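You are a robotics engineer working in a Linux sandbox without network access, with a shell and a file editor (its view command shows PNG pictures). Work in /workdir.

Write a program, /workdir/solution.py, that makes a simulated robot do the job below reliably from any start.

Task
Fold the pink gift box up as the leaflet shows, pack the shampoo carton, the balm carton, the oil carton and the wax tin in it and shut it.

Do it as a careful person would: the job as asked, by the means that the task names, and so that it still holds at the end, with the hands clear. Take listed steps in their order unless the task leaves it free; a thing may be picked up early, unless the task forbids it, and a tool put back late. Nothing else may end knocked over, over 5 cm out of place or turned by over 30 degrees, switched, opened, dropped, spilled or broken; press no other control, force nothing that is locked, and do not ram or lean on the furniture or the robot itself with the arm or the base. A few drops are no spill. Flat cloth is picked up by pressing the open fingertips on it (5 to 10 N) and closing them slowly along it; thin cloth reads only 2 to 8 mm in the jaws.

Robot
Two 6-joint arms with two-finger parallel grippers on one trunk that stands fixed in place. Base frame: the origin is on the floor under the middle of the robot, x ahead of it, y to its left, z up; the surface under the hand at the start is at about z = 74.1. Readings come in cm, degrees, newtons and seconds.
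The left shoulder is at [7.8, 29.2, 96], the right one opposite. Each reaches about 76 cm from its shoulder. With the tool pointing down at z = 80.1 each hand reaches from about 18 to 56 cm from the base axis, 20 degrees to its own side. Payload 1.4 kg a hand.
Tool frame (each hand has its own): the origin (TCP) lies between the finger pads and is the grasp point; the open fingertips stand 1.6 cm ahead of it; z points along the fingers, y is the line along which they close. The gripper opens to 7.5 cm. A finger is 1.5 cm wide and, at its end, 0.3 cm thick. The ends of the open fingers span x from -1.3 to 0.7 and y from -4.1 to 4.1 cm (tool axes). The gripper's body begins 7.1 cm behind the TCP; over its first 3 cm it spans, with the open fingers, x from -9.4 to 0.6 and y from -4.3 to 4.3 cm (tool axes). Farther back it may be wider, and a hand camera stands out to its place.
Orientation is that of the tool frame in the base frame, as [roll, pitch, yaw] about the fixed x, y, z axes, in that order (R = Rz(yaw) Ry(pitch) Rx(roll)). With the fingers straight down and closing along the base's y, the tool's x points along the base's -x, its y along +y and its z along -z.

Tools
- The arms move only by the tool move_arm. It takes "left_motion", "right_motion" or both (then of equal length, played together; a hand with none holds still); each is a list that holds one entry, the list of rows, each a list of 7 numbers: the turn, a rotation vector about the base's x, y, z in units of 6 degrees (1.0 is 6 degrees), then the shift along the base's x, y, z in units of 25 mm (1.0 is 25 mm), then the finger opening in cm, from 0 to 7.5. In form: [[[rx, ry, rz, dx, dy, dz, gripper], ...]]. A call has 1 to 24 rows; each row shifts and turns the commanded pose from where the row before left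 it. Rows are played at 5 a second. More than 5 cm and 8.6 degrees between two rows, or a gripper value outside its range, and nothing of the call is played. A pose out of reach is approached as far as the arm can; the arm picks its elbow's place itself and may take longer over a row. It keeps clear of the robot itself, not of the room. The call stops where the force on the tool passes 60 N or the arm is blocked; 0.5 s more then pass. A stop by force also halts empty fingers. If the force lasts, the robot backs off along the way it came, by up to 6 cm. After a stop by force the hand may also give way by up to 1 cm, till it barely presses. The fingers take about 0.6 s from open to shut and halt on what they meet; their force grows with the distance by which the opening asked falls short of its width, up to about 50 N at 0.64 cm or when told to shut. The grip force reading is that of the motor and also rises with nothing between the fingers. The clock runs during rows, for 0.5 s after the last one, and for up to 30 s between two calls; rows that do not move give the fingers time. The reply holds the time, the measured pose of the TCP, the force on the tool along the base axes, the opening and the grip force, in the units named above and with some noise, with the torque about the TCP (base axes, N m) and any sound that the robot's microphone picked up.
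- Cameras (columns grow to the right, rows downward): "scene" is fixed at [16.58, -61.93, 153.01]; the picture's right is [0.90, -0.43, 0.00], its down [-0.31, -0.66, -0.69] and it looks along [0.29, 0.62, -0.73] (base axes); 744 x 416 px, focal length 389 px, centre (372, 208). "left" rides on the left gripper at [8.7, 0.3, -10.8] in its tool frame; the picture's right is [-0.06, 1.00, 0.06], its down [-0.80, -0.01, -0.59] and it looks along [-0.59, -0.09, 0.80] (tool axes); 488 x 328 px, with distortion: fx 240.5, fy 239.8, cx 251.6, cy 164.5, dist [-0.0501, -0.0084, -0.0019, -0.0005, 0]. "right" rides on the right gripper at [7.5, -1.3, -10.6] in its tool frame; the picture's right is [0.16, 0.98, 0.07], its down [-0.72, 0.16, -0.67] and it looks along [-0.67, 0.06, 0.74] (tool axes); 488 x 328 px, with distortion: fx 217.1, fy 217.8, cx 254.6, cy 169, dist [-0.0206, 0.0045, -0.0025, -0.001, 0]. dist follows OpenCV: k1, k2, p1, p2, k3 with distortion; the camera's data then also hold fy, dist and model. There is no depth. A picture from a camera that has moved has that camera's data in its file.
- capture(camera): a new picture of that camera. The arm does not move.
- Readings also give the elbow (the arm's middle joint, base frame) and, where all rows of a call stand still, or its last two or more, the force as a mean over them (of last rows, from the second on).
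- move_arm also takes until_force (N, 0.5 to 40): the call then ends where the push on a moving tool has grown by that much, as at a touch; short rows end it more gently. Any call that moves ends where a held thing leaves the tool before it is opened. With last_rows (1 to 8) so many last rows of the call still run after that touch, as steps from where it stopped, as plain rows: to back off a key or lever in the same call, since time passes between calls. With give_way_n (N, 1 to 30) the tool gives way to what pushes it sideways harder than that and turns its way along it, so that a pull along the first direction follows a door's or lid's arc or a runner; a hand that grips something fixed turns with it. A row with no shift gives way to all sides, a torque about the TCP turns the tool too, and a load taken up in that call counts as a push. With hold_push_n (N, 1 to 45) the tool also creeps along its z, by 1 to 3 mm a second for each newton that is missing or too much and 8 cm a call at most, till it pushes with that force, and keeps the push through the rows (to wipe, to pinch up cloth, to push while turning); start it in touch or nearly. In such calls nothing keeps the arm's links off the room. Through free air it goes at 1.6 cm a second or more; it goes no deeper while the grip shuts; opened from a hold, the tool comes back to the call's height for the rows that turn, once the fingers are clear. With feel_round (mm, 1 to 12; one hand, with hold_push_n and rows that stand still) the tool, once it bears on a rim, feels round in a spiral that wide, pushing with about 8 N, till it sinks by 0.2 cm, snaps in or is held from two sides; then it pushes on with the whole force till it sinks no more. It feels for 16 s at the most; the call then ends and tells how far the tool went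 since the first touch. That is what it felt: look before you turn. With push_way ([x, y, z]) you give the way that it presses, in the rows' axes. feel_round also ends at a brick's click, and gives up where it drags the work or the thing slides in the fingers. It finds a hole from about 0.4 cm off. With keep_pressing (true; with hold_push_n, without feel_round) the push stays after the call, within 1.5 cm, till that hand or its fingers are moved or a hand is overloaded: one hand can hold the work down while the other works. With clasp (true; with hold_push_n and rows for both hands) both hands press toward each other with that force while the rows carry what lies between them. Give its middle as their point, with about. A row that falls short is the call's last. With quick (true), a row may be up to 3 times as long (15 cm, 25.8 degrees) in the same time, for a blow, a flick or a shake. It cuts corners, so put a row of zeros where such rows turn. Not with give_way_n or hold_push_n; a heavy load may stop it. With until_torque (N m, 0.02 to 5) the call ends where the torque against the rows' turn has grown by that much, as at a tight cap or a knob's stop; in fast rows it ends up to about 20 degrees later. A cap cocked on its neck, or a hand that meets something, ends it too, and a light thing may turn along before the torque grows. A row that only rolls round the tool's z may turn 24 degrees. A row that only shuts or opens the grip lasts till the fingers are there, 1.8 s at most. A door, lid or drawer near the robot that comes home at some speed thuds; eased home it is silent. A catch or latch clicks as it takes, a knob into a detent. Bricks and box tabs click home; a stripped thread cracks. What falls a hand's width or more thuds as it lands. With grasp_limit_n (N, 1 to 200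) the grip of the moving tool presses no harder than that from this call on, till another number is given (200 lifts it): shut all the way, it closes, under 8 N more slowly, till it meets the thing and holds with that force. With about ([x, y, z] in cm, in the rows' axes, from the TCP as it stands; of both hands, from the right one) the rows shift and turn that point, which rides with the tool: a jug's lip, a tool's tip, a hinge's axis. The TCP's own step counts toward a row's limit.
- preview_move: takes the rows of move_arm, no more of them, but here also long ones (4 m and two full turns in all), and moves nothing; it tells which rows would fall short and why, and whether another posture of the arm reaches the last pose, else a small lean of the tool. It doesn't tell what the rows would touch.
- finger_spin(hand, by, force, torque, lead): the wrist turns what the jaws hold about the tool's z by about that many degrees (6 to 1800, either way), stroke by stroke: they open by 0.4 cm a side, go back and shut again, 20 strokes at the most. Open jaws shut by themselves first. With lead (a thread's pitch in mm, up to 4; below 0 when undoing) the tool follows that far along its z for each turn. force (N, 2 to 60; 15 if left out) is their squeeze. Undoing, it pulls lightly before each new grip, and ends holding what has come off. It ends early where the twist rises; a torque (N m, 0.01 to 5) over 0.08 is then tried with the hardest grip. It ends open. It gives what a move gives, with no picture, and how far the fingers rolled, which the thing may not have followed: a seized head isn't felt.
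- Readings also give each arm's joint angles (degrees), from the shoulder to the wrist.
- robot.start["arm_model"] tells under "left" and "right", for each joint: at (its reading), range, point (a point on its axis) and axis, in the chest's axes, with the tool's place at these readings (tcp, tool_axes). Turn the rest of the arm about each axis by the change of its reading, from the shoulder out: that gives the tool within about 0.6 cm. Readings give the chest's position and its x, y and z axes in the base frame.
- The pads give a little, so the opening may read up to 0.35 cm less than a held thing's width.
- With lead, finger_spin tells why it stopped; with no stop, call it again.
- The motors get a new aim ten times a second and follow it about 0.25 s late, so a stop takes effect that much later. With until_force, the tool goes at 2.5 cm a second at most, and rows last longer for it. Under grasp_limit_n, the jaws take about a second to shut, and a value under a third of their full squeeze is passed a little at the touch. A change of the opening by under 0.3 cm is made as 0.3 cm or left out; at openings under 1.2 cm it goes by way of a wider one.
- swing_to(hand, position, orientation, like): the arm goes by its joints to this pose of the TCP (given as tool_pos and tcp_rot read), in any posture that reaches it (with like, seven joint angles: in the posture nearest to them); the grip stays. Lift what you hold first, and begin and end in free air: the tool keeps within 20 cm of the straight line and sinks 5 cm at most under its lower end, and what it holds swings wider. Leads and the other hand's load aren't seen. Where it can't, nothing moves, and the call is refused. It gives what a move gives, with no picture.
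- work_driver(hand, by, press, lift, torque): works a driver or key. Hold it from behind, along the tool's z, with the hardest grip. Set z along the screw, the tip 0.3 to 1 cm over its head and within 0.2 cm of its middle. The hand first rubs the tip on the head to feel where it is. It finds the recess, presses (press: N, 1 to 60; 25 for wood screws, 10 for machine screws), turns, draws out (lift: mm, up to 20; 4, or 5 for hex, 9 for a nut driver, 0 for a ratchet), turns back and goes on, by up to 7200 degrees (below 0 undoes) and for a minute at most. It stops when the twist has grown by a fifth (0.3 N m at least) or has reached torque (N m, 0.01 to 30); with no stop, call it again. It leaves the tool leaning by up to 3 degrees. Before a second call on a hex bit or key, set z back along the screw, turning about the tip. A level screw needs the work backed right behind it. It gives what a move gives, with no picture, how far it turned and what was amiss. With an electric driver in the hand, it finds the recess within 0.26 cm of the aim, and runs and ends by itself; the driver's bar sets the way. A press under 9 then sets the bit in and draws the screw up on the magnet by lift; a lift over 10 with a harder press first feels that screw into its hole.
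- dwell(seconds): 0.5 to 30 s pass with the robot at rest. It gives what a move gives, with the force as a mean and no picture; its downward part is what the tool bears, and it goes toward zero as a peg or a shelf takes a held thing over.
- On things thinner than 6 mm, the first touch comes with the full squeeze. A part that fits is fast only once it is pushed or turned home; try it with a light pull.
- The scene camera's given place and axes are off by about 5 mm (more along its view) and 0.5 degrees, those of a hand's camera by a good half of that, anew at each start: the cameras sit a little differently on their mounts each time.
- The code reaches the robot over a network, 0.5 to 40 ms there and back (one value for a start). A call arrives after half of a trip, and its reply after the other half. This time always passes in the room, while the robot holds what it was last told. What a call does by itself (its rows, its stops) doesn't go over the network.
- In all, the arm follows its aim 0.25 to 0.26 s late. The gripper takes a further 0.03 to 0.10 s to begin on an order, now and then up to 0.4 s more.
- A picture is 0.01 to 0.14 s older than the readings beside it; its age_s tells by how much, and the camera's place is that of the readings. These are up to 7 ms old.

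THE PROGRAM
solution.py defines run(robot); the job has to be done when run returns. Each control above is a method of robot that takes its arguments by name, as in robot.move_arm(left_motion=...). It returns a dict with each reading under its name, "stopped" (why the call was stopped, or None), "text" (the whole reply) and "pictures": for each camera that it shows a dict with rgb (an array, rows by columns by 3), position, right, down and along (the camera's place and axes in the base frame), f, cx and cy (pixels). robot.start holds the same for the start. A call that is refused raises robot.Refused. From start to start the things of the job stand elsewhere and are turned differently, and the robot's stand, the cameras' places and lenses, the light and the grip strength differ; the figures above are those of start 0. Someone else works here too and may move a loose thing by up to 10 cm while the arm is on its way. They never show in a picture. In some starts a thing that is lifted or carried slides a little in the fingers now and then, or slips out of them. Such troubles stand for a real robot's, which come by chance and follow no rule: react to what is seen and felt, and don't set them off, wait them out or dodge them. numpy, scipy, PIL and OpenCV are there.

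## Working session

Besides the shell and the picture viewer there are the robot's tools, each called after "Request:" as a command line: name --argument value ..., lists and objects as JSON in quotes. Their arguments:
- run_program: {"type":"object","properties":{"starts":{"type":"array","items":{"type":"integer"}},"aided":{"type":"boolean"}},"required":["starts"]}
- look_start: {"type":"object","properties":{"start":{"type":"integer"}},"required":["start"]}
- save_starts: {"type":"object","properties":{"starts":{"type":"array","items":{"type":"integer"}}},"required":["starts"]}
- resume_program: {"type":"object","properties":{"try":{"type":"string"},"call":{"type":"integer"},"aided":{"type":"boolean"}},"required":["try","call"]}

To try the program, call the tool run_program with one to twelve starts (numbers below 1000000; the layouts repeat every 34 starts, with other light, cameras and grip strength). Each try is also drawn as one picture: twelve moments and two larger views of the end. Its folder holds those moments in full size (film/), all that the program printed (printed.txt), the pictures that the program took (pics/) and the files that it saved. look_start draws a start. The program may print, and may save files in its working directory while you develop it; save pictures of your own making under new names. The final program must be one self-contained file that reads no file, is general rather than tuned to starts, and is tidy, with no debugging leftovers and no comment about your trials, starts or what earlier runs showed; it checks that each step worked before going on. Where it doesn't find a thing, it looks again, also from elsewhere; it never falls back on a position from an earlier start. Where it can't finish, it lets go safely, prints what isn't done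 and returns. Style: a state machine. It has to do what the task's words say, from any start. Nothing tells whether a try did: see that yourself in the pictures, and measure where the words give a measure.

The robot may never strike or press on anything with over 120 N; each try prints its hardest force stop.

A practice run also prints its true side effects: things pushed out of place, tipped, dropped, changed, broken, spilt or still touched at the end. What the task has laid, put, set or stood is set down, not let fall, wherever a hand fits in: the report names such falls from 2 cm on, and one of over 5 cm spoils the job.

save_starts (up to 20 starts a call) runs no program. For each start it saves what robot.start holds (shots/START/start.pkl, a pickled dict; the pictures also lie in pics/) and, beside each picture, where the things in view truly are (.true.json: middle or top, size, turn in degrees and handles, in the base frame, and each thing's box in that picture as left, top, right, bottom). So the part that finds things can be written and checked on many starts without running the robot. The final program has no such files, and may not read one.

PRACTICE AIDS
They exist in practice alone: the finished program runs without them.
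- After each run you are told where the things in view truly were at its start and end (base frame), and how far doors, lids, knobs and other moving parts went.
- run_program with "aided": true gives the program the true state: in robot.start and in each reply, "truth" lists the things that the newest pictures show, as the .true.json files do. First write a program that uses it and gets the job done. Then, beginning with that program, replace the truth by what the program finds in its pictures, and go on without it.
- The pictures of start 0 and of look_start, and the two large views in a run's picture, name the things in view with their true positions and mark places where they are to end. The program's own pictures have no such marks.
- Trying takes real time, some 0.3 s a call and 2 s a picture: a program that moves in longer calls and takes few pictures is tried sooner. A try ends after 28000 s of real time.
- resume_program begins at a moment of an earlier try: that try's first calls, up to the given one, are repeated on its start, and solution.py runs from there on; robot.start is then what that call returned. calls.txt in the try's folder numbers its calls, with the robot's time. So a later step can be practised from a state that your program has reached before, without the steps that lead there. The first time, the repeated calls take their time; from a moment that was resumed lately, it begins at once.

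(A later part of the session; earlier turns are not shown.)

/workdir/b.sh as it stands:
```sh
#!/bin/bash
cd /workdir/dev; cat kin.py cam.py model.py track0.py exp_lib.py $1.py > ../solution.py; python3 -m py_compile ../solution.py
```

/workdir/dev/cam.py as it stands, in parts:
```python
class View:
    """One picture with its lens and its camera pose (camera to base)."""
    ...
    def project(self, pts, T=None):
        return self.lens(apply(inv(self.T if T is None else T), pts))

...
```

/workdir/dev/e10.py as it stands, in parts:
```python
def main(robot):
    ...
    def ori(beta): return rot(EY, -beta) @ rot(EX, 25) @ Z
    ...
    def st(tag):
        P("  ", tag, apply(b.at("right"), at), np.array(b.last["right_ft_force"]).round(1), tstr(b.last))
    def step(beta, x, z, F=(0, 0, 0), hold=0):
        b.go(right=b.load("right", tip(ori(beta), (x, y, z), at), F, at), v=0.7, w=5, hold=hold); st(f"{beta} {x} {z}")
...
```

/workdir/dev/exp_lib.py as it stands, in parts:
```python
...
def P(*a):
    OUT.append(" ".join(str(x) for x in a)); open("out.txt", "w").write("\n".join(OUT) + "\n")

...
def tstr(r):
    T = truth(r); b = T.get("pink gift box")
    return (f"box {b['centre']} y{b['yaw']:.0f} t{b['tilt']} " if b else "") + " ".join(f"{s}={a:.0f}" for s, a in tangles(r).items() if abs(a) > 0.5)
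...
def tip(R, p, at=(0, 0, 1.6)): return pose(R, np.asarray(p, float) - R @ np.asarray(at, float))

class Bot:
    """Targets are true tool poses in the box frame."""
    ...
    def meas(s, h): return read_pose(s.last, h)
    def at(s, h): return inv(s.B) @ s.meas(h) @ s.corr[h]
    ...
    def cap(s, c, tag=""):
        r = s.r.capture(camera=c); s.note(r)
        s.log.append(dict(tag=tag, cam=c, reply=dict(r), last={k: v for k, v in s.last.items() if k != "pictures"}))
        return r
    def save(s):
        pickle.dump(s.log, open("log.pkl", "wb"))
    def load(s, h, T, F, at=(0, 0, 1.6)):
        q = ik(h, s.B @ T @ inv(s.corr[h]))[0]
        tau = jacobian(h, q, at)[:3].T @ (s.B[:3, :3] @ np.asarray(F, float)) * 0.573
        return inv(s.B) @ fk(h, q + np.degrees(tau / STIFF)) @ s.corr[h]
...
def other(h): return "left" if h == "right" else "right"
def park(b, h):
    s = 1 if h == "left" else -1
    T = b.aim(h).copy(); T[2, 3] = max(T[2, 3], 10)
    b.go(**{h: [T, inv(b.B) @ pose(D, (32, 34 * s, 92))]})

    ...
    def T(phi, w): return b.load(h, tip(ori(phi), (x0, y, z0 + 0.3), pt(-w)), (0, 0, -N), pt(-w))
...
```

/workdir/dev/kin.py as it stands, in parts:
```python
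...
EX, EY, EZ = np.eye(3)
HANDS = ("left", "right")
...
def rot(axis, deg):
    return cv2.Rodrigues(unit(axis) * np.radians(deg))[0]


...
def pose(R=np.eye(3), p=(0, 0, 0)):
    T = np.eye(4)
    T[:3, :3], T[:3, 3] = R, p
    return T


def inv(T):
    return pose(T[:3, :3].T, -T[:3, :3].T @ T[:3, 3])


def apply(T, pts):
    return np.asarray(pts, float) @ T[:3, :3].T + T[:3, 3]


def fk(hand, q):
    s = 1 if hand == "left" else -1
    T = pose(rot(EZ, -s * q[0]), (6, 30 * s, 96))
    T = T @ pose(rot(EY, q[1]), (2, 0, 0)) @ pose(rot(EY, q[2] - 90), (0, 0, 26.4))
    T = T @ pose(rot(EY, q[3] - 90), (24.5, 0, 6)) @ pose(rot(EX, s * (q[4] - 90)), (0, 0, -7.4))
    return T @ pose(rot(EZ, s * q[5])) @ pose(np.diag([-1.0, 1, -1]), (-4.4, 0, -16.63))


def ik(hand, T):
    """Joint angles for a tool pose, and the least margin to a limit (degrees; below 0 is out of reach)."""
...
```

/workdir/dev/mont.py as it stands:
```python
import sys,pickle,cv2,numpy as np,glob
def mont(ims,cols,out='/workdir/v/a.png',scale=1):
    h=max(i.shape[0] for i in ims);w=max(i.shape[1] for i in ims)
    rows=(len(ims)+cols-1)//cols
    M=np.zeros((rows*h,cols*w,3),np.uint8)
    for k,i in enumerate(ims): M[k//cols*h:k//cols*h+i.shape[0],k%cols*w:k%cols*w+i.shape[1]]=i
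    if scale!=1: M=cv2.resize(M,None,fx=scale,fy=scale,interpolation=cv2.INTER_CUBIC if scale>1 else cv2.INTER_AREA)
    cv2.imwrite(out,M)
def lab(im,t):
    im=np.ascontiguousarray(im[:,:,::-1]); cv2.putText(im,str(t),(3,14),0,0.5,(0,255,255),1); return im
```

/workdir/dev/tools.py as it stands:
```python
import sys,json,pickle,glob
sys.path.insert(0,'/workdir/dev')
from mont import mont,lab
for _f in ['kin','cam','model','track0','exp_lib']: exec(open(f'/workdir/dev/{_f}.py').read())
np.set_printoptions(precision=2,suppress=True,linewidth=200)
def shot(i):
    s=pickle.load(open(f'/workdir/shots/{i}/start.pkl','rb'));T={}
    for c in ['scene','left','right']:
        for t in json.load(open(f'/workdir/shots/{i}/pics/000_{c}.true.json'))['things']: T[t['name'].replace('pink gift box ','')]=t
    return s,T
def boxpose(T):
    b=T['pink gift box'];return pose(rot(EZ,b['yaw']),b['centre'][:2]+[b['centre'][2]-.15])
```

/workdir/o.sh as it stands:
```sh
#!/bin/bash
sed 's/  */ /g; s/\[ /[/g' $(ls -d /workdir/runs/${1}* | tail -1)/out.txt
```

Request:
resume_program --try "017_start14" --call 86 --aided true

```text
start 14: the program ran to its end; ended at 216 s after 45 calls; force stops 0; side effects: care box is still touched; picture: runs/018_start14/film.png
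truly, at the start (base frame, cm): pink gift box middle [39.6, -3.4, 74.2], turned -9.0 degrees; shampoo carton middle [37.3, -35.5, 75.2], turned -90.0 degrees; pink gift box inside top [39.6, -3.3, 74.4], turned -9.0 degrees; balm carton middle [54.0, 34.3, 75.1], turned 18.0 degrees; oil carton middle [52.1, -31.5, 75.1], turned -6.0 degrees; wax tin middle [44.3, 46.0, 75.2], turned -179.0 degrees; pink gift box left lid wing middle [32.6, 18.8, 74.2], turned to 0.0 degrees (shut 90.0, open 0.0); pink gift box lid middle [42.9, 16.8, 74.2], turned to 0.0 degrees (shut 90.0, open 0.0); pink gift box left back ear middle [29.9, 8.8, 74.2], turned to 0.0 degrees (shut 90.0, open 0.0); pink gift box lid flap middle [44.4, 26.3, 74.2], turned to 0.0 degrees (shut 90.0, open 0.0); pink gift box back wall middle [41.3, 7.0, 74.2], turned to -0.0 degrees (shut 90.0, open 0.0); pink gift box left front ear middle [26.5, -12.2, 74.2], turned to -0.0 degrees (shut 90.0, open 0.0); pink gift box wall top middle [37.5, -16.5, 74.2], turned to -0.0 degrees (shut 90.0, open 0.0); pink gift box right lid wing middle [53.3, 15.5, 74.2], turned to 0.0 degrees (shut 90.0, open 0.0); pink gift box front wall middle [37.9, -13.8, 74.2], turned to -0.0 degrees (shut 90.0, open 0.0); pink gift box inner wall middle [37.0, -19.1, 74.2], turned to 0.0 degrees (shut 90.0, open 0.0)
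truly, at the end (base frame, cm): pink gift box middle [40.5, -3.6, 74.2], turned -10.0 degrees; shampoo carton middle [37.3, -35.5, 75.2], turned -90.0 degrees; pink gift box inside top [40.5, -3.5, 74.4], turned -10.0 degrees; balm carton middle [54.0, 34.3, 75.1], turned 18.0 degrees; oil carton middle [52.1, -31.5, 75.1], turned -6.0 degrees; wax tin middle [44.3, 46.0, 75.2], turned -179.0 degrees; pink gift box back wall middle [42.3, 6.7, 74.2], turned to 0.0 degrees (shut 90.0, open 0.0); pink gift box left side middle [29.3, -1.7, 75.1], turned to 21.6 degrees (shut 90.0, open 0.0); pink gift box left front ear middle [27.5, -12.3, 75.1], turned to 0.0 degrees (shut 90.0, open 0.0); pink gift box right back ear middle [53.6, 4.7, 74.2], turned to 0.1 degrees (shut 90.0, open 0.0); pink gift box right side middle [51.8, -5.6, 74.2], turned to 0.1 degrees (shut 90.0, open 0.0); pink gift box left back ear middle [31.1, 8.6, 75.1], turned to 0.0 degrees (shut 90.0, open 0.0); pink gift box lid middle [44.0, 16.6, 74.2], turned to -0.0 degrees (shut 90.0, open 0.0); pink gift box front wall middle [38.7, -14.0, 74.2], turned to 0.2 degrees (shut 90.0, open 0.0); pink gift box wall top middle [38.2, -16.7, 74.3], turned to -0.0 degrees (shut 90.0, open 0.0); pink gift box right lid wing middle [54.4, 15.1, 74.2], turned to 0.0 degrees (shut 90.0, open 0.0)
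truly, parts that move: pink gift box left lid wing turns from 90 (shut) to 0 (open) degrees: 0 at the start, 0 to 0 on the way, 0 at the end; pink gift box lid turns from 90 (shut) to 0 (open) degrees: 0 at the start, -0.1 to 0 on the way, -0 at the end; pink gift box left back ear turns from 90 (shut) to 0 (open) degrees: 0 at the start, 0 to 0 on the way, 0 at the end; pink gift box lid flap turns from 90 (shut) to 0 (open) degrees: 0 at the start, 0 to 0 on the way, 0 at the end; pink gift box back wall turns from 90 (shut) to 0 (open) degrees: -0 at the start, -0 to 0.1 on the way, 0 at the end; pink gift box left front ear turns from 90 (shut) to 0 (open) degrees: -0 at the start, -0 to -0 on the way, 0 at the end; pink gift box wall top turns from 90 (shut) to 0 (open) degrees: -0 at the start, -0 to -0 on the way, -0 at the end; pink gift box right lid wing turns from 90 (shut) to 0 (open) degrees: 0 at the start, 0 to 0 on the way, 0 at the end
```

```bash
cd /workdir; ./o.sh
```

```text
look left [-0.09 0.06 0.39 -0.39 -2.4 0.67] 171 171 [0.14 0.15 0.21]
look right [1.71 -1.2 -0.59 -4.93 -0.38 0.34] 133 136 [0.1 0.12 0.2 ]
look left [-0.78 -0.05 0.24 1.32 -0.98 0.08] 117 131 [0.24 0.16 0.08]
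look right [0.21 -0.73 -0.61 -1.36 -0.42 1.16] 95 102 [0.17 0.2 0.33]
 15 -15 0.2 [-14.86 -3.68 0.78] [0.4 0.4 0.2] box [40.4, -3.6, 74.2] y-10 t0 side-=18
 15 -13.3 0.3 [-13.36 -4.06 0.92] [-9.5 -1.1 2.3] box [40.4, -3.6, 74.2] y-10 t0 side-=16
 15 -12.6 1.6 [-12.58 -4.09 2.28] [-10.5 -0.8 5.1] box [40.5, -3.6, 74.2] y-10 t0 side-=34
 15 -11.6 2.2 [-12.27 -4.14 2.53] [-12.6 -1. 4.6] box [40.5, -3.6, 74.2] y-10 t0 side-=38
 15 -14 1.5 [-13.81 -3.89 2. ] [-0.3 -1. -0.5] box [40.5, -3.6, 74.2] y-10 t0 side-=22
 15 -11.6 2.2 [-8.01 -2.75 4.87] [0. 0.2 -0.4] box [40.5, -3.6, 74.2] y-10 t0 side-=22
 10 -9.8 2.8 [-5.26 -2.96 5.6 ] [-0.3 -0.7 0.3] box [40.5, -3.6, 74.2] y-10 t0 side-=22
 10 -13 2.3 [-12.77 -4.02 2.66] [-0.4 0.6 -0.6] box [40.5, -3.6, 74.2] y-10 t0 side-=22
 5 -9.8 3 [-7.72 -3.42 4.34] [-1.2 -1.5 -0.4] box [40.5, -3.6, 74.2] y-10 t0 side-=22
 0 -8.5 3.2 [-3.69 -3.39 5.06] [-1. 0.8 -0.2] box [40.5, -3.6, 74.2] y-10 t0 side-=22
 5 -9.8 3.5 [-9.75 -4.09 3.71] [-0.3 -0.5 -0.6] box [40.5, -3.6, 74.2] y-10 t0 side-=22
 5 -13 3 [-12.99 -3.93 3.17] [0.6 1. 0.5] box [40.5, -3.6, 74.2] y-10 t0 side-=22
 5 -9.8 3 [-7.75 -3.36 4.32] [0. -0.2 0.9] box [40.5, -3.6, 74.2] y-10 t0 side-=22
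 0 -7.5 3.2 [-3.58 -3.9 4.39] [-0.6 -0.5 0. ] box [40.5, -3.6, 74.2] y-10 t0 side-=22
 5 -9.8 3.5 [-9.73 -4.19 3.67] [-1.6 -1.4 0.6] box [40.5, -3.6, 74.2] y-10 t0 side-=22
 5 -13 3 [-12.97 -4.01 3.25] [-0.6 -0.9 -0.7] box [40.5, -3.6, 74.2] y-10 t0 side-=22
 5 -9.8 3 [-7.72 -3.41 4.21] [-0.9 -1.2 -0.4] box [40.5, -3.6, 74.2] y-10 t0 side-=22
 0 -6.5 2.8 [-3.67 -4.77 3.07] [-0.1 -0.8 -0.2] box [40.5, -3.6, 74.2] y-10 t0 side-=22
 5 -9.8 3.5 [-9.66 -4.12 3.74] [1.1 0.4 -0.4] box [40.5, -3.6, 74.2] y-10 t0 side-=22
 5 -13 3 [-12.9 -4.05 3.32] [0.6 0.6 -0.3] box [40.5, -3.6, 74.2] y-10 t0 side-=22
 5 -9.8 3 [-7.69 -3.39 4.21] [-0.5 0.2 -0.7] box [40.5, -3.6, 74.2] y-10 t0 side-=22
 0 -6 2 [-5.18 -5.87 1.23] [-1.9 -0.8 0.4] box [40.5, -3.6, 74.2] y-10 t0 side-=22
 5 -9.8 3.5 [-9.7 -4.07 3.72] [0.8 0.3 -1. ] box [40.5, -3.6, 74.2] y-10 t0 side-=22
 5 -13 3 [-12.98 -4.04 3.18] [0.9 1.1 -1. ] box [40.5, -3.6, 74.2] y-10 t0 side-=22
 5 -9.8 3 [-7.65 -3.4 4.25] [0.6 0.4 0.4] box [40.5, -3.6, 74.2] y-10 t0 side-=22
 0 -5.6 1 [-7.03 -6.64 -0.31] [-1.3 -0.5 4.2] box [40.5, -3.6, 74.2] y-10 t0 side-=22
 5 -9.8 3.5 [-9.8 -4.1 3.73] [1.1 0.7 -0.8] box [40.5, -3.6, 74.2] y-10 t0 side-=22
 5 -13 3 [-12.85 -3.97 3.28] [0.2 0.8 -2. ] box [40.5, -3.6, 74.2] y-10 t0 side-=22
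box [40.5, -3.6, 74.2] y-10 t0 side-=22
```

```bash
cd /workdir; python3 - <<'E'
s=open('dev/e10.py').read()
s=s[:s.index('    def step(')]+'''    def T(beta, x, z, F=(0, 0, 0)): return b.load("right", tip(ori(beta), (x, y, z), at), F, at)
    def go(tag, L, v=0.7, hold=0):
        b.go(right=L, v=v, w=5 if v < 1 else 8, hold=hold); st(tag)
    def arc(a, r=4.74, o=1.0): return -9.16 - r * np.cos(np.radians(a)), z0 + r * np.sin(np.radians(a)) - o
    go("down", T(15, -15, -0.3)); z0 = apply(b.at("right"), at)[2]
    go("in", T(15, -13.5, z0 + 0.3, (8, 0, 0)))
    go("60", [T(15, *arc(a), (8, 0, 1)) for a in (30, 45, 60)])
    go("rel", T(15, *arc(30, 5.5)))
    go("60", [T(15, *arc(a), (8, 0, 1)) for a in (30, 45, 60)], hold=20)
    go("rel", T(15, *arc(30, 5.5)))
    def push(a, f=8): return T(min(15, max(0, 90 - a)), *arc(a, 3.6, 0), (f * np.sin(np.radians(a)), 0, f * np.cos(np.radians(a))))
    for a, hold, v in ((90, 0, 0.7), (90, 20, 0.7), (90, 0, 4), (110, 0, 0.7), (110, 20, 0.7), (130, 0, 0.7), (150, 0, 0.7)):
        go(f"{a} {hold}", [T(15, *arc(45), (7, 0, 1)), T(15, *arc(60), (7, 0, 1))] * (b.ang["side-"] < 50) + [push(x) for x in range(90, a + 1, 20)], hold=hold); b.cap("right")
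        go(f"rel {v}", [push(x, 0) for x in range(a - 20, 89, -20)] + [T(15, -14, z0 + 2.5)], v=v)
    robot.dwell(seconds=30); P(tstr(b.cap("scene")))
    b.save()
'''
open('dev/e10.py','w').write(s)
E
./b.sh e10
```

```text
(no output)
```

Request:
resume_program --try "017_start14" --call 86 --aided true

```text
start 14: the program ran to its end; ended at 243 s after 43 calls; force stops 0; side effects: care box is still touched; picture: runs/019_start14/film.png
truly, at the start (base frame, cm): pink gift box middle [39.6, -3.4, 74.2], turned -9.0 degrees; shampoo carton middle [37.3, -35.5, 75.2], turned -90.0 degrees; pink gift box inside top [39.6, -3.3, 74.4], turned -9.0 degrees; balm carton middle [54.0, 34.3, 75.1], turned 18.0 degrees; oil carton middle [52.1, -31.5, 75.1], turned -6.0 degrees; wax tin middle [44.3, 46.0, 75.2], turned -179.0 degrees; pink gift box left lid wing middle [32.6, 18.8, 74.2], turned to 0.0 degrees (shut 90.0, open 0.0); pink gift box lid middle [42.9, 16.8, 74.2], turned to 0.0 degrees (shut 90.0, open 0.0); pink gift box left back ear middle [29.9, 8.8, 74.2], turned to 0.0 degrees (shut 90.0, open 0.0); pink gift box lid flap middle [44.4, 26.3, 74.2], turned to 0.0 degrees (shut 90.0, open 0.0); pink gift box back wall middle [41.3, 7.0, 74.2], turned to -0.0 degrees (shut 90.0, open 0.0); pink gift box left front ear middle [26.5, -12.2, 74.2], turned to -0.0 degrees (shut 90.0, open 0.0); pink gift box wall top middle [37.5, -16.5, 74.2], turned to -0.0 degrees (shut 90.0, open 0.0); pink gift box right lid wing middle [53.3, 15.5, 74.2], turned to 0.0 degrees (shut 90.0, open 0.0); pink gift box front wall middle [37.9, -13.8, 74.2], turned to -0.0 degrees (shut 90.0, open 0.0); pink gift box inner wall middle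 [37.0, -19.1, 74.2], turned to 0.0 degrees (shut 90.0, open 0.0)
truly, at the end (base frame, cm): pink gift box middle [40.4, -3.7, 74.2], turned -10.0 degrees; shampoo carton middle [37.3, -35.5, 75.2], turned -90.0 degrees; pink gift box inside top [40.5, -3.5, 74.4], turned -10.0 degrees; balm carton middle [54.0, 34.3, 75.1], turned 18.0 degrees; oil carton middle [52.1, -31.5, 75.1], turned -6.0 degrees; wax tin middle [44.3, 46.0, 75.2], turned -179.0 degrees; pink gift box back wall middle [42.2, 6.7, 74.2], turned to 0.0 degrees (shut 90.0, open 0.0); pink gift box left side middle [29.6, -1.8, 75.7], turned to 39.0 degrees (shut 90.0, open 0.0); pink gift box left front ear middle [27.8, -12.4, 75.7], turned to 0.0 degrees (shut 90.0, open 0.0); pink gift box right back ear middle [53.5, 4.7, 74.2], turned to 0.1 degrees (shut 90.0, open 0.0); pink gift box right side middle [51.8, -5.6, 74.2], turned to 0.1 degrees (shut 90.0, open 0.0); pink gift box left back ear middle [31.4, 8.5, 75.7], turned to 0.0 degrees (shut 90.0, open 0.0); pink gift box lid middle [43.9, 16.6, 74.2], turned to -0.0 degrees (shut 90.0, open 0.0); pink gift box front wall middle [38.7, -14.0, 74.2], turned to 0.2 degrees (shut 90.0, open 0.0); pink gift box right lid wing middle [54.3, 15.1, 74.2], turned to 0.0 degrees (shut 90.0, open 0.0); pink gift box wall top middle [38.2, -16.7, 74.3], turned to -0.0 degrees (shut 90.0, open 0.0)
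truly, parts that move: pink gift box left lid wing turns from 90 (shut) to 0 (open) degrees: 0 at the start, 0 to 0 on the way, 0 at the end; pink gift box lid turns from 90 (shut) to 0 (open) degrees: 0 at the start, 0 to 0 on the way, -0 at the end; pink gift box left back ear turns from 90 (shut) to 0 (open) degrees: 0 at the start, 0 to 0 on the way, 0 at the end; pink gift box lid flap turns from 90 (shut) to 0 (open) degrees: 0 at the start, 0 to 0 on the way, 0 at the end; pink gift box back wall turns from 90 (shut) to 0 (open) degrees: -0 at the start, -0 to -0 on the way, 0 at the end; pink gift box left front ear turns from 90 (shut) to 0 (open) degrees: -0 at the start, -0 to -0 on the way, 0 at the end; pink gift box wall top turns from 90 (shut) to 0 (open) degrees: -0 at the start, -0 to -0 on the way, -0 at the end; pink gift box right lid wing turns from 90 (shut) to 0 (open) degrees: 0 at the start, 0 to 0 on the way, 0 at the end
```

```bash
cd /workdir; ./o.sh
```

```text
look left [-0.1 0.06 0.36 -0.4 -2.4 0.69] 169 170 [0.14 0.15 0.21]
look right [1.72 -1.2 -0.59 -4.94 -0.37 0.35] 134 136 [0.11 0.12 0.2 ]
look left [-0.78 -0.04 0.26 1.32 -0.98 0.08] 123 133 [0.22 0.14 0.08]
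look right [0.17 -0.64 -0.58 -1.38 -0.4 1.06] 96 101 [0.17 0.21 0.34]
 down [-14.71 -3.7 0.29] [-0.6 0.3 1.8] box [40.4, -3.6, 74.2] y-10 t0 side-=18
 in [-13.12 -4.26 1.11] [-9.7 -0.1 2.5] box [40.4, -3.6, 74.2] y-10 t0 side-=25
 60 [-9.56 -4.25 4.11] [-3.7 0. -3. ] box [40.5, -3.6, 74.2] y-10 t0 side-=80
 rel [-13.61 -3.75 2.62] [-0.1 0.1 0.3] box [40.5, -3.6, 74.2] y-10 t0 side-=39
 60 [-9.34 -3.78 4.71] [-3.9 0.2 -2.3] box [40.5, -3.6, 74.2] y-10 t0 side-=84
 rel [-13.53 -3.88 2.63] [-1.1 -1.8 0.3] box [40.5, -3.6, 74.2] y-10 t0 side-=47
 90 0 [-3.17 -2.55 6.97] [-1.8 -0.4 -0.3] box [40.5, -3.7, 74.2] y-10 t0 side-=50
 rel 0.7 [-13.88 -3.78 3.22] [0.3 0.8 0.1] box [40.5, -3.7, 74.2] y-10 t0 side-=40
 90 20 [-3.24 -2.46 6.84] [-0.9 -0.6 0.4] box [40.5, -3.7, 74.2] y-10 t0 side-=50
 rel 0.7 [-14.03 -3.76 3.18] [0.8 1.1 -1.2] box [40.5, -3.7, 74.2] y-10 t0 side-=41
 90 0 [-3.36 -2.42 6.83] [-0.9 -0.1 -1. ] box [40.5, -3.7, 74.2] y-10 t0 side-=41
 rel 4 [-14.39 -3.56 3.21] [1.7 2. -1.1] box [40.5, -3.7, 74.2] y-10 t0 side-=41
 110 0 [-3.1 -3.33 5.45] [0.2 -0.8 -0.1] box [40.5, -3.7, 74.2] y-10 t0 side-=41
 rel 0.7 [-14.18 -3.73 3.02] [2. 1.3 -0.4] box [40.5, -3.7, 74.2] y-10 t0 side-=39
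 110 20 [-3.1 -3.41 5.47] [-0.4 -0.2 0.4] box [40.5, -3.7, 74.2] y-10 t0 side-=39
 rel 0.7 [-14.3 -3.76 2.96] [0.8 0.2 0. ] box [40.5, -3.7, 74.2] y-10 t0 side-=39
 130 0 [-3.51 -4.23 3.79] [-0.9 -0.9 0.9] box [40.5, -3.7, 74.2] y-10 t0 side-=39
 rel 0.7 [-14.28 -3.59 3.04] [0.4 0.7 -0.4] box [40.5, -3.7, 74.2] y-10 t0 side-=39
 150 0 [-4.87 -5.16 1.65] [-1. -1.4 -0.4] box [40.4, -3.7, 74.2] y-10 t0 side-=39
 rel 0.7 [-14.4 -3.61 3.16] [1. 0.8 -0.2] box [40.4, -3.7, 74.2] y-10 t0 side-=39
box [40.4, -3.7, 74.2] y-10 t0 side-=39
```

```bash
cd /workdir; python3 - <<'E'
s=open('dev/e10.py').read()
s=s[:s.index('    go("down"')]+'''    go("down", T(15, -15, -0.3)); z0 = apply(b.at("right"), at)[2]
    go("in", T(15, -13.5, z0 + 0.3, (7, 0, 0)))
    go("60", [T(15, *arc(30), (7, 0, 1)), T(15, *arc(45), (6, 0, 0)), T(15, -10.5, z0 + 2.3, (4, 0, -1))])
    def follow(a, n=1):
        for i in range(n):
            G = tip(ori(np.clip(90 - a, -10, 15)), (arc(a, 3.2, 0)[0], y, arc(a, 3.2, 0)[1] + 0.2), at)
            dq = ik("right", b.cmd["right"])[0] - ik("right", b.meas("right"))[0]
            b.go(right=inv(b.B) @ fk("right", ik("right", b.B @ G @ inv(b.corr["right"]))[0] + 0.85 * dq) @ b.corr["right"], v=1)
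        st(f"a {a}")
    def rel(a):
        go("rel", [T(0, *arc(x, 3.2, 0)) for x in range(a - 20, 79, -20)] + [T(15, -13.5, z0 + 1.8)], hold=2)
    def wait(t):
        robot.dwell(seconds=t); P("   wait", t, tstr(b.cap("right")))
    for top, t in ((100, 0), (100, 10), (100, 30), (130, 0), (160, 0), (160, 10)):
        go("app", T(10, -10, z0 + 2.5, (4, 0, 0)))
        for a in range(85, top + 1, 15): follow(a, 1 + (a == top))
        if t: wait(t)
        rel(top)
        if t: wait(15)
    b.save()
'''
open('dev/e10.py','w').write(s)
E
./b.sh e10
```

```text
(no output)
```

Request:
resume_program --try "017_start14" --call 86 --aided true

```text
start 14: the program ran to its end; ended at 288 s after 65 calls; force stops 0; side effects: care box is still touched; picture: runs/020_start14/film.png
truly, at the start (base frame, cm): pink gift box middle [39.6, -3.4, 74.2], turned -9.0 degrees; shampoo carton middle [37.3, -35.5, 75.2], turned -90.0 degrees; pink gift box inside top [39.6, -3.3, 74.4], turned -9.0 degrees; balm carton middle [54.0, 34.3, 75.1], turned 18.0 degrees; oil carton middle [52.1, -31.5, 75.1], turned -6.0 degrees; wax tin middle [44.3, 46.0, 75.2], turned -179.0 degrees; pink gift box left lid wing middle [32.6, 18.8, 74.2], turned to 0.0 degrees (shut 90.0, open 0.0); pink gift box lid middle [42.9, 16.8, 74.2], turned to 0.0 degrees (shut 90.0, open 0.0); pink gift box left back ear middle [29.9, 8.8, 74.2], turned to 0.0 degrees (shut 90.0, open 0.0); pink gift box lid flap middle [44.4, 26.3, 74.2], turned to 0.0 degrees (shut 90.0, open 0.0); pink gift box back wall middle [41.3, 7.0, 74.2], turned to -0.0 degrees (shut 90.0, open 0.0); pink gift box left front ear middle [26.5, -12.2, 74.2], turned to -0.0 degrees (shut 90.0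, open 0.0); pink gift box wall top middle [37.5, -16.5, 74.2], turned to -0.0 degrees (shut 90.0, open 0.0); pink gift box right lid wing middle [53.3, 15.5, 74.2], turned to 0.0 degrees (shut 90.0, open 0.0); pink gift box front wall middle [37.9, -13.8, 74.2], turned to -0.0 degrees (shut 90.0, open 0.0); pink gift box inner wall middle [37.0, -19.1, 74.2], turned to 0.0 degrees (shut 90.0, open 0.0)
truly, at the end (base frame, cm): pink gift box middle [40.5, -3.7, 74.2], turned -10.0 degrees; shampoo carton middle [37.3, -35.5, 75.2], turned -90.0 degrees; pink gift box inside top [40.5, -3.5, 74.4], turned -10.0 degrees; balm carton middle [54.0, 34.3, 75.1], turned 18.0 degrees; oil carton middle [52.1, -31.5, 75.1], turned -6.0 degrees; wax tin middle [44.3, 46.0, 75.2], turned -179.0 degrees; pink gift box back wall middle [42.2, 6.7, 74.2], turned to 0.0 degrees (shut 90.0, open 0.0); pink gift box left side middle [31.1, -2.1, 76.6], turned to 80.4 degrees (shut 90.0, open 0.0); pink gift box left front ear middle [29.2, -12.6, 76.5], turned to -1.2 degrees (shut 90.0, open 0.0); pink gift box right back ear middle [53.6, 4.7, 74.2], turned to 0.1 degrees (shut 90.0, open 0.0); pink gift box left back ear middle [32.8, 8.3, 76.5], turned to -1.2 degrees (shut 90.0, open 0.0); pink gift box right side middle [51.8, -5.6, 74.2], turned to 0.1 degrees (shut 90.0, open 0.0); pink gift box lid middle [43.9, 16.6, 74.2], turned to -0.0 degrees (shut 90.0, open 0.0); pink gift box front wall middle [38.7, -14.1, 74.2], turned to 0.1 degrees (shut 90.0, open 0.0); pink gift box wall top middle [38.2, -16.7, 74.2], turned to -0.0 degrees (shut 90.0, open 0.0); pink gift box right lid wing middle [54.3, 15.1, 74.2], turned to 0.0 degrees (shut 90.0, open 0.0)
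truly, parts that move: pink gift box left lid wing turns from 90 (shut) to 0 (open) degrees: 0 at the start, 0 to 0 on the way, 0 at the end; pink gift box lid turns from 90 (shut) to 0 (open) degrees: 0 at the start, 0 to 0 on the way, -0 at the end; pink gift box left back ear turns from 90 (shut) to 0 (open) degrees: 0 at the start, -2.1 to 0 on the way, -1.2 at the end; pink gift box lid flap turns from 90 (shut) to 0 (open) degrees: 0 at the start, 0 to 0 on the way, 0 at the end; pink gift box back wall turns from 90 (shut) to 0 (open) degrees: -0 at the start, -0 to -0 on the way, 0 at the end; pink gift box left front ear turns from 90 (shut) to 0 (open) degrees: -0 at the start, -2.1 to -0 on the way, -1.2 at the end; pink gift box wall top turns from 90 (shut) to 0 (open) degrees: -0 at the start, -0 to -0 on the way, -0 at the end; pink gift box right lid wing turns from 90 (shut) to 0 (open) degrees: 0 at the start, 0 to 0 on the way, 0 at the end
```

```bash
cd /workdir; ./o.sh | sed 's/box .* t0//'
```

```text
look left [-0.1 0.05 0.36 -0.4 -2.39 0.7 ] 170 170 [0.14 0.15 0.21]
look right [1.72 -1.19 -0.58 -4.94 -0.37 0.35] 134 136 [0.1 0.12 0.2 ]
look left [-0.69 0.1 0.21 1.23 -0.83 -0.12] 120 134 [0.23 0.15 0.08]
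look right [0.23 -0.74 -0.62 -1.38 -0.37 0.98] 96 102 [0.18 0.2 0.33]
 down [-14.77 -3.62 0.32] [-0.2 -0.1 1.5]  side-=18
 in [-13.14 -4.2 1.08] [-8.6 0.5 1.9]  side-=24
 60 [-11.84 -4.22 2.6 ] [-8. 0. 1.4]  side-=49
 app [-11.16 -4.25 3. ] [-7.3 -0.1 2.2]  side-=60
 a 85 [-8.47 -4.25 3.7 ] [-5.1 0.6 -3. ]  side-=94
 a 100 [-8.75 -4.25 3.72] [-3.2 0.4 -0.1]  side-=93
 rel [-13.3 -3.91 2.52] [1.7 0.8 -0.8]  side-=47
 app [-8.87 -3.87 3.7 ] [-2.8 -0.4 3.7]  side-=89
 a 85 [-9.4 -3.9 3.61] [-3.7 -0.7 -0.6]  side-=85
 a 100 [-9.03 -4.2 3.66] [-2.3 0.1 0.7]  side-=90
 wait 10  side-=90
 rel [-13.36 -3.99 2.34] [0.8 -0.2 -0.3]  side-=46
 wait 15  side-=46
 app [-8.84 -3.93 3.64] [-3.7 0.7 0.8]  side-=90
 a 85 [-9.33 -3.96 3.5 ] [-2.7 -0.3 -2.7]  side-=85
 a 100 [-9.03 -4.23 3.63] [-4. -0.9 0.4]  side-=90
 wait 30  side-=90
 rel [-13.37 -4.04 2.19] [1. 0.1 -0.3]  side-=44
 wait 15  side-=44
 app [-8.87 -3.9 3.59] [-3.8 -0.4 2.9]  side-=89
 a 85 [-9.39 -3.94 3.55] [-3.5 0.1 -1.8]  side-=85
 a 100 [-9.12 -4.22 3.42] [-4. -0.5 -1.6]  side-=90
 a 115 [-8.55 -4.26 3.39] [-6.3 -2.3 0.7]  side-=96
 a 130 [-7.26 -4.25 3.08] [-4.6 0.1 0.7]  side-=112
 rel [-13.3 -3.97 2.2 ] [0.5 0.8 0. ]  side-=59
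 app [-8.81 -3.91 3.45] [-2.4 -1. -1.5]  side-=90
 a 85 [-9.09 -3.93 3.62] [-2.1 -1.8 0. ]  side-=89
 a 100 [-9. -4.14 3.71] [-4.5 -0.5 0.2]  side-=91
 a 115 [-8.22 -4.18 3.59] [-4.1 0.1 1.3]  side-=100
 a 130 [-7.34 -4.12 3.32] [-3. -0.5 1.3]  side-=110
 a 145 [-6.72 -3.93 2.61] [-3.8 -1.2 1.7]  side-=122
 a 160 [-6.11 -3.87 1.96] [-3.4 -1.3 6.1]  side-=135 fear-=-2 bear-=-2
 rel [-13.34 -4.02 2.13] [0.2 0.2 -0.6]  side-=72 fear-=-1 bear-=-1
 app [-8.6 -3.78 3.42] [-1.9 1.3 -0.9]  side-=94 fear-=-1 bear-=-1
 a 85 [-8.88 -3.79 3.92] [-0.9 -0.6 -0.8]  side-=91 fear-=-1 bear-=-1
 a 100 [-8.81 -4.01 3.78] [1. 1.6 -0.5]  side-=93 fear-=-1 bear-=-1
 a 115 [-8.05 -4.06 3.62] [-2.5 -0.8 0. ]  side-=102 fear-=-1 bear-=-1
 a 130 [-7.25 -4.01 3.2 ] [-3.9 -0.9 0. ]  side-=113 fear-=-1 bear-=-1
 a 145 [-6.71 -3.92 2.57] [-3.7 -0.1 0.7]  side-=123 fear-=-1 bear-=-1
 a 160 [-6.13 -3.89 1.92] [-3.5 -2.3 6.7]  side-=135 fear-=-2 bear-=-2
 wait 10  side-=135 fear-=-2 bear-=-2
 rel [-13.27 -4.12 2.09] [0.7 0.4 -0.6]  side-=80 fear-=-1 bear-=-1
 wait 15  side-=80 fear-=-1 bear-=-1
```

```bash
cd /workdir; python3 - <<'E'
s=open('dev/e10.py').read()
s=s[:s.index('    for top, t in')]+'''    for top, t in ((160, 0), (160, 0), (160, 0), (160, 5), (160, 30), (160, 30), (175, 30), (130, 0)):
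        go("app", T(10, -10, z0 + 2.5, (5, 0, 0)))
        for a in range(85, top + 1, 15): follow(a, 1 + (a == top), a == top)
        if t: wait(t)
        rel(top)
    wait(30); wait(30)
    b.save()
'''
s=s.replace('def follow(a, n=1):','def follow(a, n, say):').replace('        st(f"a {a}")','        if say: st(f"a {a}")')
open('dev/e10.py','w').write(s)
E
./b.sh e10
```

```text
(no output)
```

Request:
resume_program --try "017_start14" --call 86 --aided true

```text
start 14: the program ran to its end; ended at 388 s after 96 calls; force stops 0; side effects: care box is still touched; picture: runs/021_start14/film.png
truly, at the start (base frame, cm): pink gift box middle [39.6, -3.4, 74.2], turned -9.0 degrees; shampoo carton middle [37.3, -35.5, 75.2], turned -90.0 degrees; pink gift box inside top [39.6, -3.3, 74.4], turned -9.0 degrees; balm carton middle [54.0, 34.3, 75.1], turned 18.0 degrees; oil carton middle [52.1, -31.5, 75.1], turned -6.0 degrees; wax tin middle [44.3, 46.0, 75.2], turned -179.0 degrees; pink gift box left lid wing middle [32.6, 18.8, 74.2], turned to 0.0 degrees (shut 90.0, open 0.0); pink gift box lid middle [42.9, 16.8, 74.2], turned to 0.0 degrees (shut 90.0, open 0.0); pink gift box left back ear middle [29.9, 8.8, 74.2], turned to 0.0 degrees (shut 90.0, open 0.0); pink gift box lid flap middle [44.4, 26.3, 74.2], turned to 0.0 degrees (shut 90.0, open 0.0); pink gift box back wall middle [41.3, 7.0, 74.2], turned to -0.0 degrees (shut 90.0, open 0.0); pink gift box left front ear middle [26.5, -12.2, 74.2], turned to -0.0 degrees (shut 90.0, open 0.0); pink gift box wall top middle [37.5, -16.5, 74.2], turned to -0.0 degrees (shut 90.0, open 0.0); pink gift box right lid wing middle [53.3, 15.5, 74.2], turned to 0.0 degrees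 (shut 90.0, open 0.0); pink gift box front wall middle [37.9, -13.8, 74.2], turned to -0.0 degrees (shut 90.0, open 0.0); pink gift box inner wall middle [37.0, -19.1, 74.2], turned to 0.0 degrees (shut 90.0, open 0.0)
truly, at the end (base frame, cm): pink gift box middle [40.4, -3.6, 74.2], turned -10.0 degrees; shampoo carton middle [37.3, -35.5, 75.2], turned -90.0 degrees; pink gift box inside top [40.5, -3.5, 74.4], turned -10.0 degrees; balm carton middle [54.0, 34.3, 75.1], turned 18.0 degrees; oil carton middle [52.1, -31.5, 75.1], turned -6.0 degrees; wax tin middle [44.3, 46.0, 75.2], turned -179.0 degrees; pink gift box back wall middle [42.2, 6.7, 74.2], turned to 0.0 degrees (shut 90.0, open 0.0); pink gift box left side middle [31.2, -2.1, 76.6], turned to 84.3 degrees (shut 90.0, open 0.0); pink gift box left front ear middle [29.3, -12.6, 76.6], turned to -1.7 degrees (shut 90.0, open 0.0); pink gift box right back ear middle [53.5, 4.7, 74.2], turned to 0.1 degrees (shut 90.0, open 0.0); pink gift box left back ear middle [32.9, 8.3, 76.6], turned to -1.7 degrees (shut 90.0, open 0.0); pink gift box right side middle [51.8, -5.6, 74.2], turned to 0.1 degrees (shut 90.0, open 0.0); pink gift box lid middle [43.9, 16.6, 74.2], turned to -0.0 degrees (shut 90.0, open 0.0); pink gift box front wall middle [38.7, -14.0, 74.2], turned to 0.0 degrees (shut 90.0, open 0.0); pink gift box wall top middle [38.2, -16.7, 74.2], turned to -0.0 degrees (shut 90.0, open 0.0); pink gift box right lid wing middle [54.3, 15.1, 74.2], turned to 0.0 degrees (shut 90.0, open 0.0)
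truly, parts that move: pink gift box left lid wing turns from 90 (shut) to 0 (open) degrees: 0 at the start, 0 to 0 on the way, 0 at the end; pink gift box lid turns from 90 (shut) to 0 (open) degrees: 0 at the start, 0 to 0 on the way, -0 at the end; pink gift box left back ear turns from 90 (shut) to 0 (open) degrees: 0 at the start, -14 to 0 on the way, -1.7 at the end; pink gift box lid flap turns from 90 (shut) to 0 (open) degrees: 0 at the start, 0 to 0 on the way, 0 at the end; pink gift box back wall turns from 90 (shut) to 0 (open) degrees: -0 at the start, -0 to -0 on the way, 0 at the end; pink gift box left front ear turns from 90 (shut) to 0 (open) degrees: -0 at the start, -14 to -0 on the way, -1.7 at the end; pink gift box wall top turns from 90 (shut) to 0 (open) degrees: -0 at the start, -0 to -0 on the way, -0 at the end; pink gift box right lid wing turns from 90 (shut) to 0 (open) degrees: 0 at the start, 0 to 0 on the way, 0 at the end
```

```bash
cd /workdir; ./o.sh | sed 's/box .* t0//' | grep -v 'app\|look'
```

```text
 down [-14.76 -3.76 0.27] [-1.3 -0.9 3.2]  side-=18
 in [-13.24 -4.16 0.9 ] [-7.3 0. 0.2]  side-=21
 60 [-12.07 -4.2 2.43] [-9.8 -0.4 4.7]  side-=46
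 a 160 [-6.19 -3.98 1.89] [-4.6 -3.5 6.8]  side-=136 fear-=-2 bear-=-2
 rel [-13.32 -3.91 2.37] [-1. -1. 1.3]  side-=73 fear-=-1 bear-=-1
 a 160 [-6.1 -3.82 2.02] [-2.1 -0.5 6. ]  side-=136 fear-=-3 bear-=-3
 rel [-13.27 -3.8 2.37] [0. 0.8 -0.1]  side-=76 fear-=-1 bear-=-1
 a 160 [-6.09 -3.84 1.98] [-1.2 -1.4 6.6]  side-=136 fear-=-3 bear-=-2
 rel [-13.14 -3.81 2.36] [0.9 -0.3 -0.8]  side-=78 fear-=-1 bear-=-1
 a 160 [-6.08 -3.86 1.99] [-3.2 -0.7 5.7]  side-=136 fear-=-2 bear-=-2
 wait 5  side-=136 fear-=-2 bear-=-2
 rel [-13.18 -3.84 2.38] [0.6 0.7 -0.4]  side-=80 fear-=-1 bear-=-1
 a 160 [-6.18 -3.82 1.95] [-1.4 -1.1 6.3]  side-=136 fear-=-2 bear-=-2
 wait 30  side-=136 fear-=-2 bear-=-2
 rel [-13.13 -3.82 2.39] [1.5 0.4 0.3]  side-=80 fear-=-1 bear-=-1
 a 160 [-6.14 -3.82 1.95] [-2.9 -1. 5.7]  side-=136 fear-=-2 bear-=-2
 wait 30  side-=136 fear-=-2 bear-=-2
 rel [-13.14 -3.7 2.33] [1.5 1.3 -1.7]  side-=80 fear-=-1 bear-=-1
 a 175 [-6.11 -3.85 1.51] [-2.9 -3.5 11.8]  side-=140 fear-=-10 bear-=-10
 wait 30  side-=141 fear-=-14 bear-=-14
 rel [-13.12 -3.78 2.3 ] [1. 0.9 -0.8]  side-=84 fear-=-2 bear-=-2
 a 130 [-7.07 -3.85 3.11] [-1.1 0.2 0.5]  side-=116 fear-=-2 bear-=-2
 rel [-13.31 -3.85 2.24] [1.1 0.6 0. ]  side-=84 fear-=-2 bear-=-2
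 wait 30  side-=84 fear-=-2 bear-=-2
 wait 30  side-=84 fear-=-2 bear-=-2
```

```bash
cd /workdir; ls v; python3 - <<'E'
exec(open('dev/tools.py').read())
best=[]
for i in list(range(37)):
    s,T=shot(i); v=View(s['pictures']['scene']); r=v.rgb.astype(int)
    print(i,v.T[:3,3].round(0),end='; ')
E
```

```text
a.png
b.png
blank.png
0 [ 17. -62. 153.]; 1 [ 21.  59. 162.]; 2 [ 39. -70. 143.]; 3 [ 29.  55. 167.]; 4 [ 43.  59. 163.]; 5 [ 22. -69. 156.]; 6 [  7.  76. 145.]; 7 [ -9.  17. 209.]; 8 [ 39.  63. 140.]; 9 [ -0. -78. 139.]; 10 [  16. -143.  180.]; 11 [-28. -59. 190.]; 12 [ 41.  58. 161.]; 13 [  22. -111.  158.]; 14 [ 15.  17. 183.]; 15 [ 17. -74. 147.]; 16 [ 29.  62. 166.]; 17 [ 12.  11. 187.]; 18 [ -46. -117.  201.]; 19 [ -2. -24. 218.]; 20 [ 18. -76. 141.]; 21 [-53. -62. 215.]; 22 [ 28.  74. 150.]; 23 [ 26. -79. 144.]; 24 [ 14. -66. 140.]; 25 [ 19. -66. 157.]; 26 [ 24. -87. 144.]; 27 [  1.  33. 171.]; 28 [ 22.  55. 166.]; 29 [  2.  55. 159.]; 30 [ 43.  75. 144.]; 31 [ 33. -61. 162.]; 32 [ 21.  63. 163.]; 33 [ 34. -82. 143.]; 34 [  15. -106.  152.]; 35 [ 42.  70. 154.]; 36 [ 18. -64. 149.]; 
```

```bash
cd /workdir; python3 - <<'E'
exec(open('dev/tools.py').read())
ims=[]
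for i in (24,22):
    s,T=shot(i); v=View(s['pictures']['scene']); B=boxpose(T)
    c=v.project(B[:3,3]+(32,0,10))
    im=cv2.getRectSubPix(v.rgb,(240,200),(float(c[0]),float(c[1])))
    ims.append(lab(cv2.resize(im,None,fx=3,fy=3,interpolation=cv2.INTER_CUBIC),i))
mont(ims,2)
E
```

```text
(no output)
```

View /workdir/v/a.png

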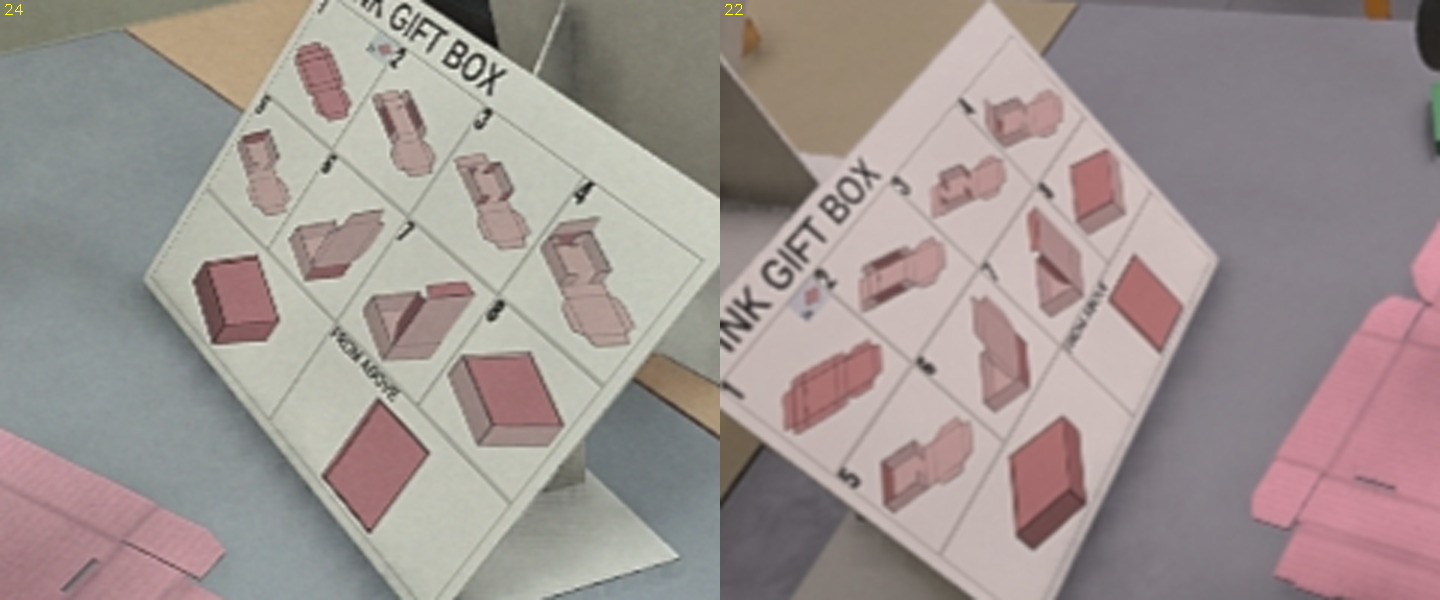

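```bash
cd /workdir; cat > dev/e11.py <<'E'
def main(robot):
    b = Bot(robot); b.quiet = True
    rng = np.random.default_rng(2)
    S = []
    for h, s in zip(HANDS, (1, -1)):
        park(b, other(h))
        q0 = ik(h, b.cmd[h])[0]
        n = 0
        while n < 22:
            a = rng.uniform(0, 360)
            T = pose(rot(rot(EZ, a) @ EX, rng.uniform(0, 45)) @ rot(EZ, -s * 30 + rng.uniform(-110, 110)) @ D, apply(b.B, rng.uniform((-11, -14, 6), (11, 25, 14))))
            q, m = ik(h, T)
            if m < 5 or q[2] < 35 or s * T[1, 3] < -14 or apply(T, (9, 0, -12))[0] < 21 or apply(T, (-9, 0, -7))[0] < 21: continue
            n += 1
            k = int(np.ceil(abs(q - q0).max() / 15))
            b.go(**{h: [inv(b.B) @ fk(h, q0 + (q - q0) * (i + 1) / k) for i in range(k)]}, hold=2, grip=float(rng.choice([0, 3, 7.5])))
            r = b.cap(h)
            S.append(dict(h=h, q0=q0, q=q, last={k: v for k, v in b.last.items() if k != "pictures"}, pic=r["pictures"][h], truth=r.get("truth")))
            q0 = q
    pickle.dump((b.B, S), open("cal.pkl", "wb"))
E
./b.sh e11
```

```text
(no output)
```

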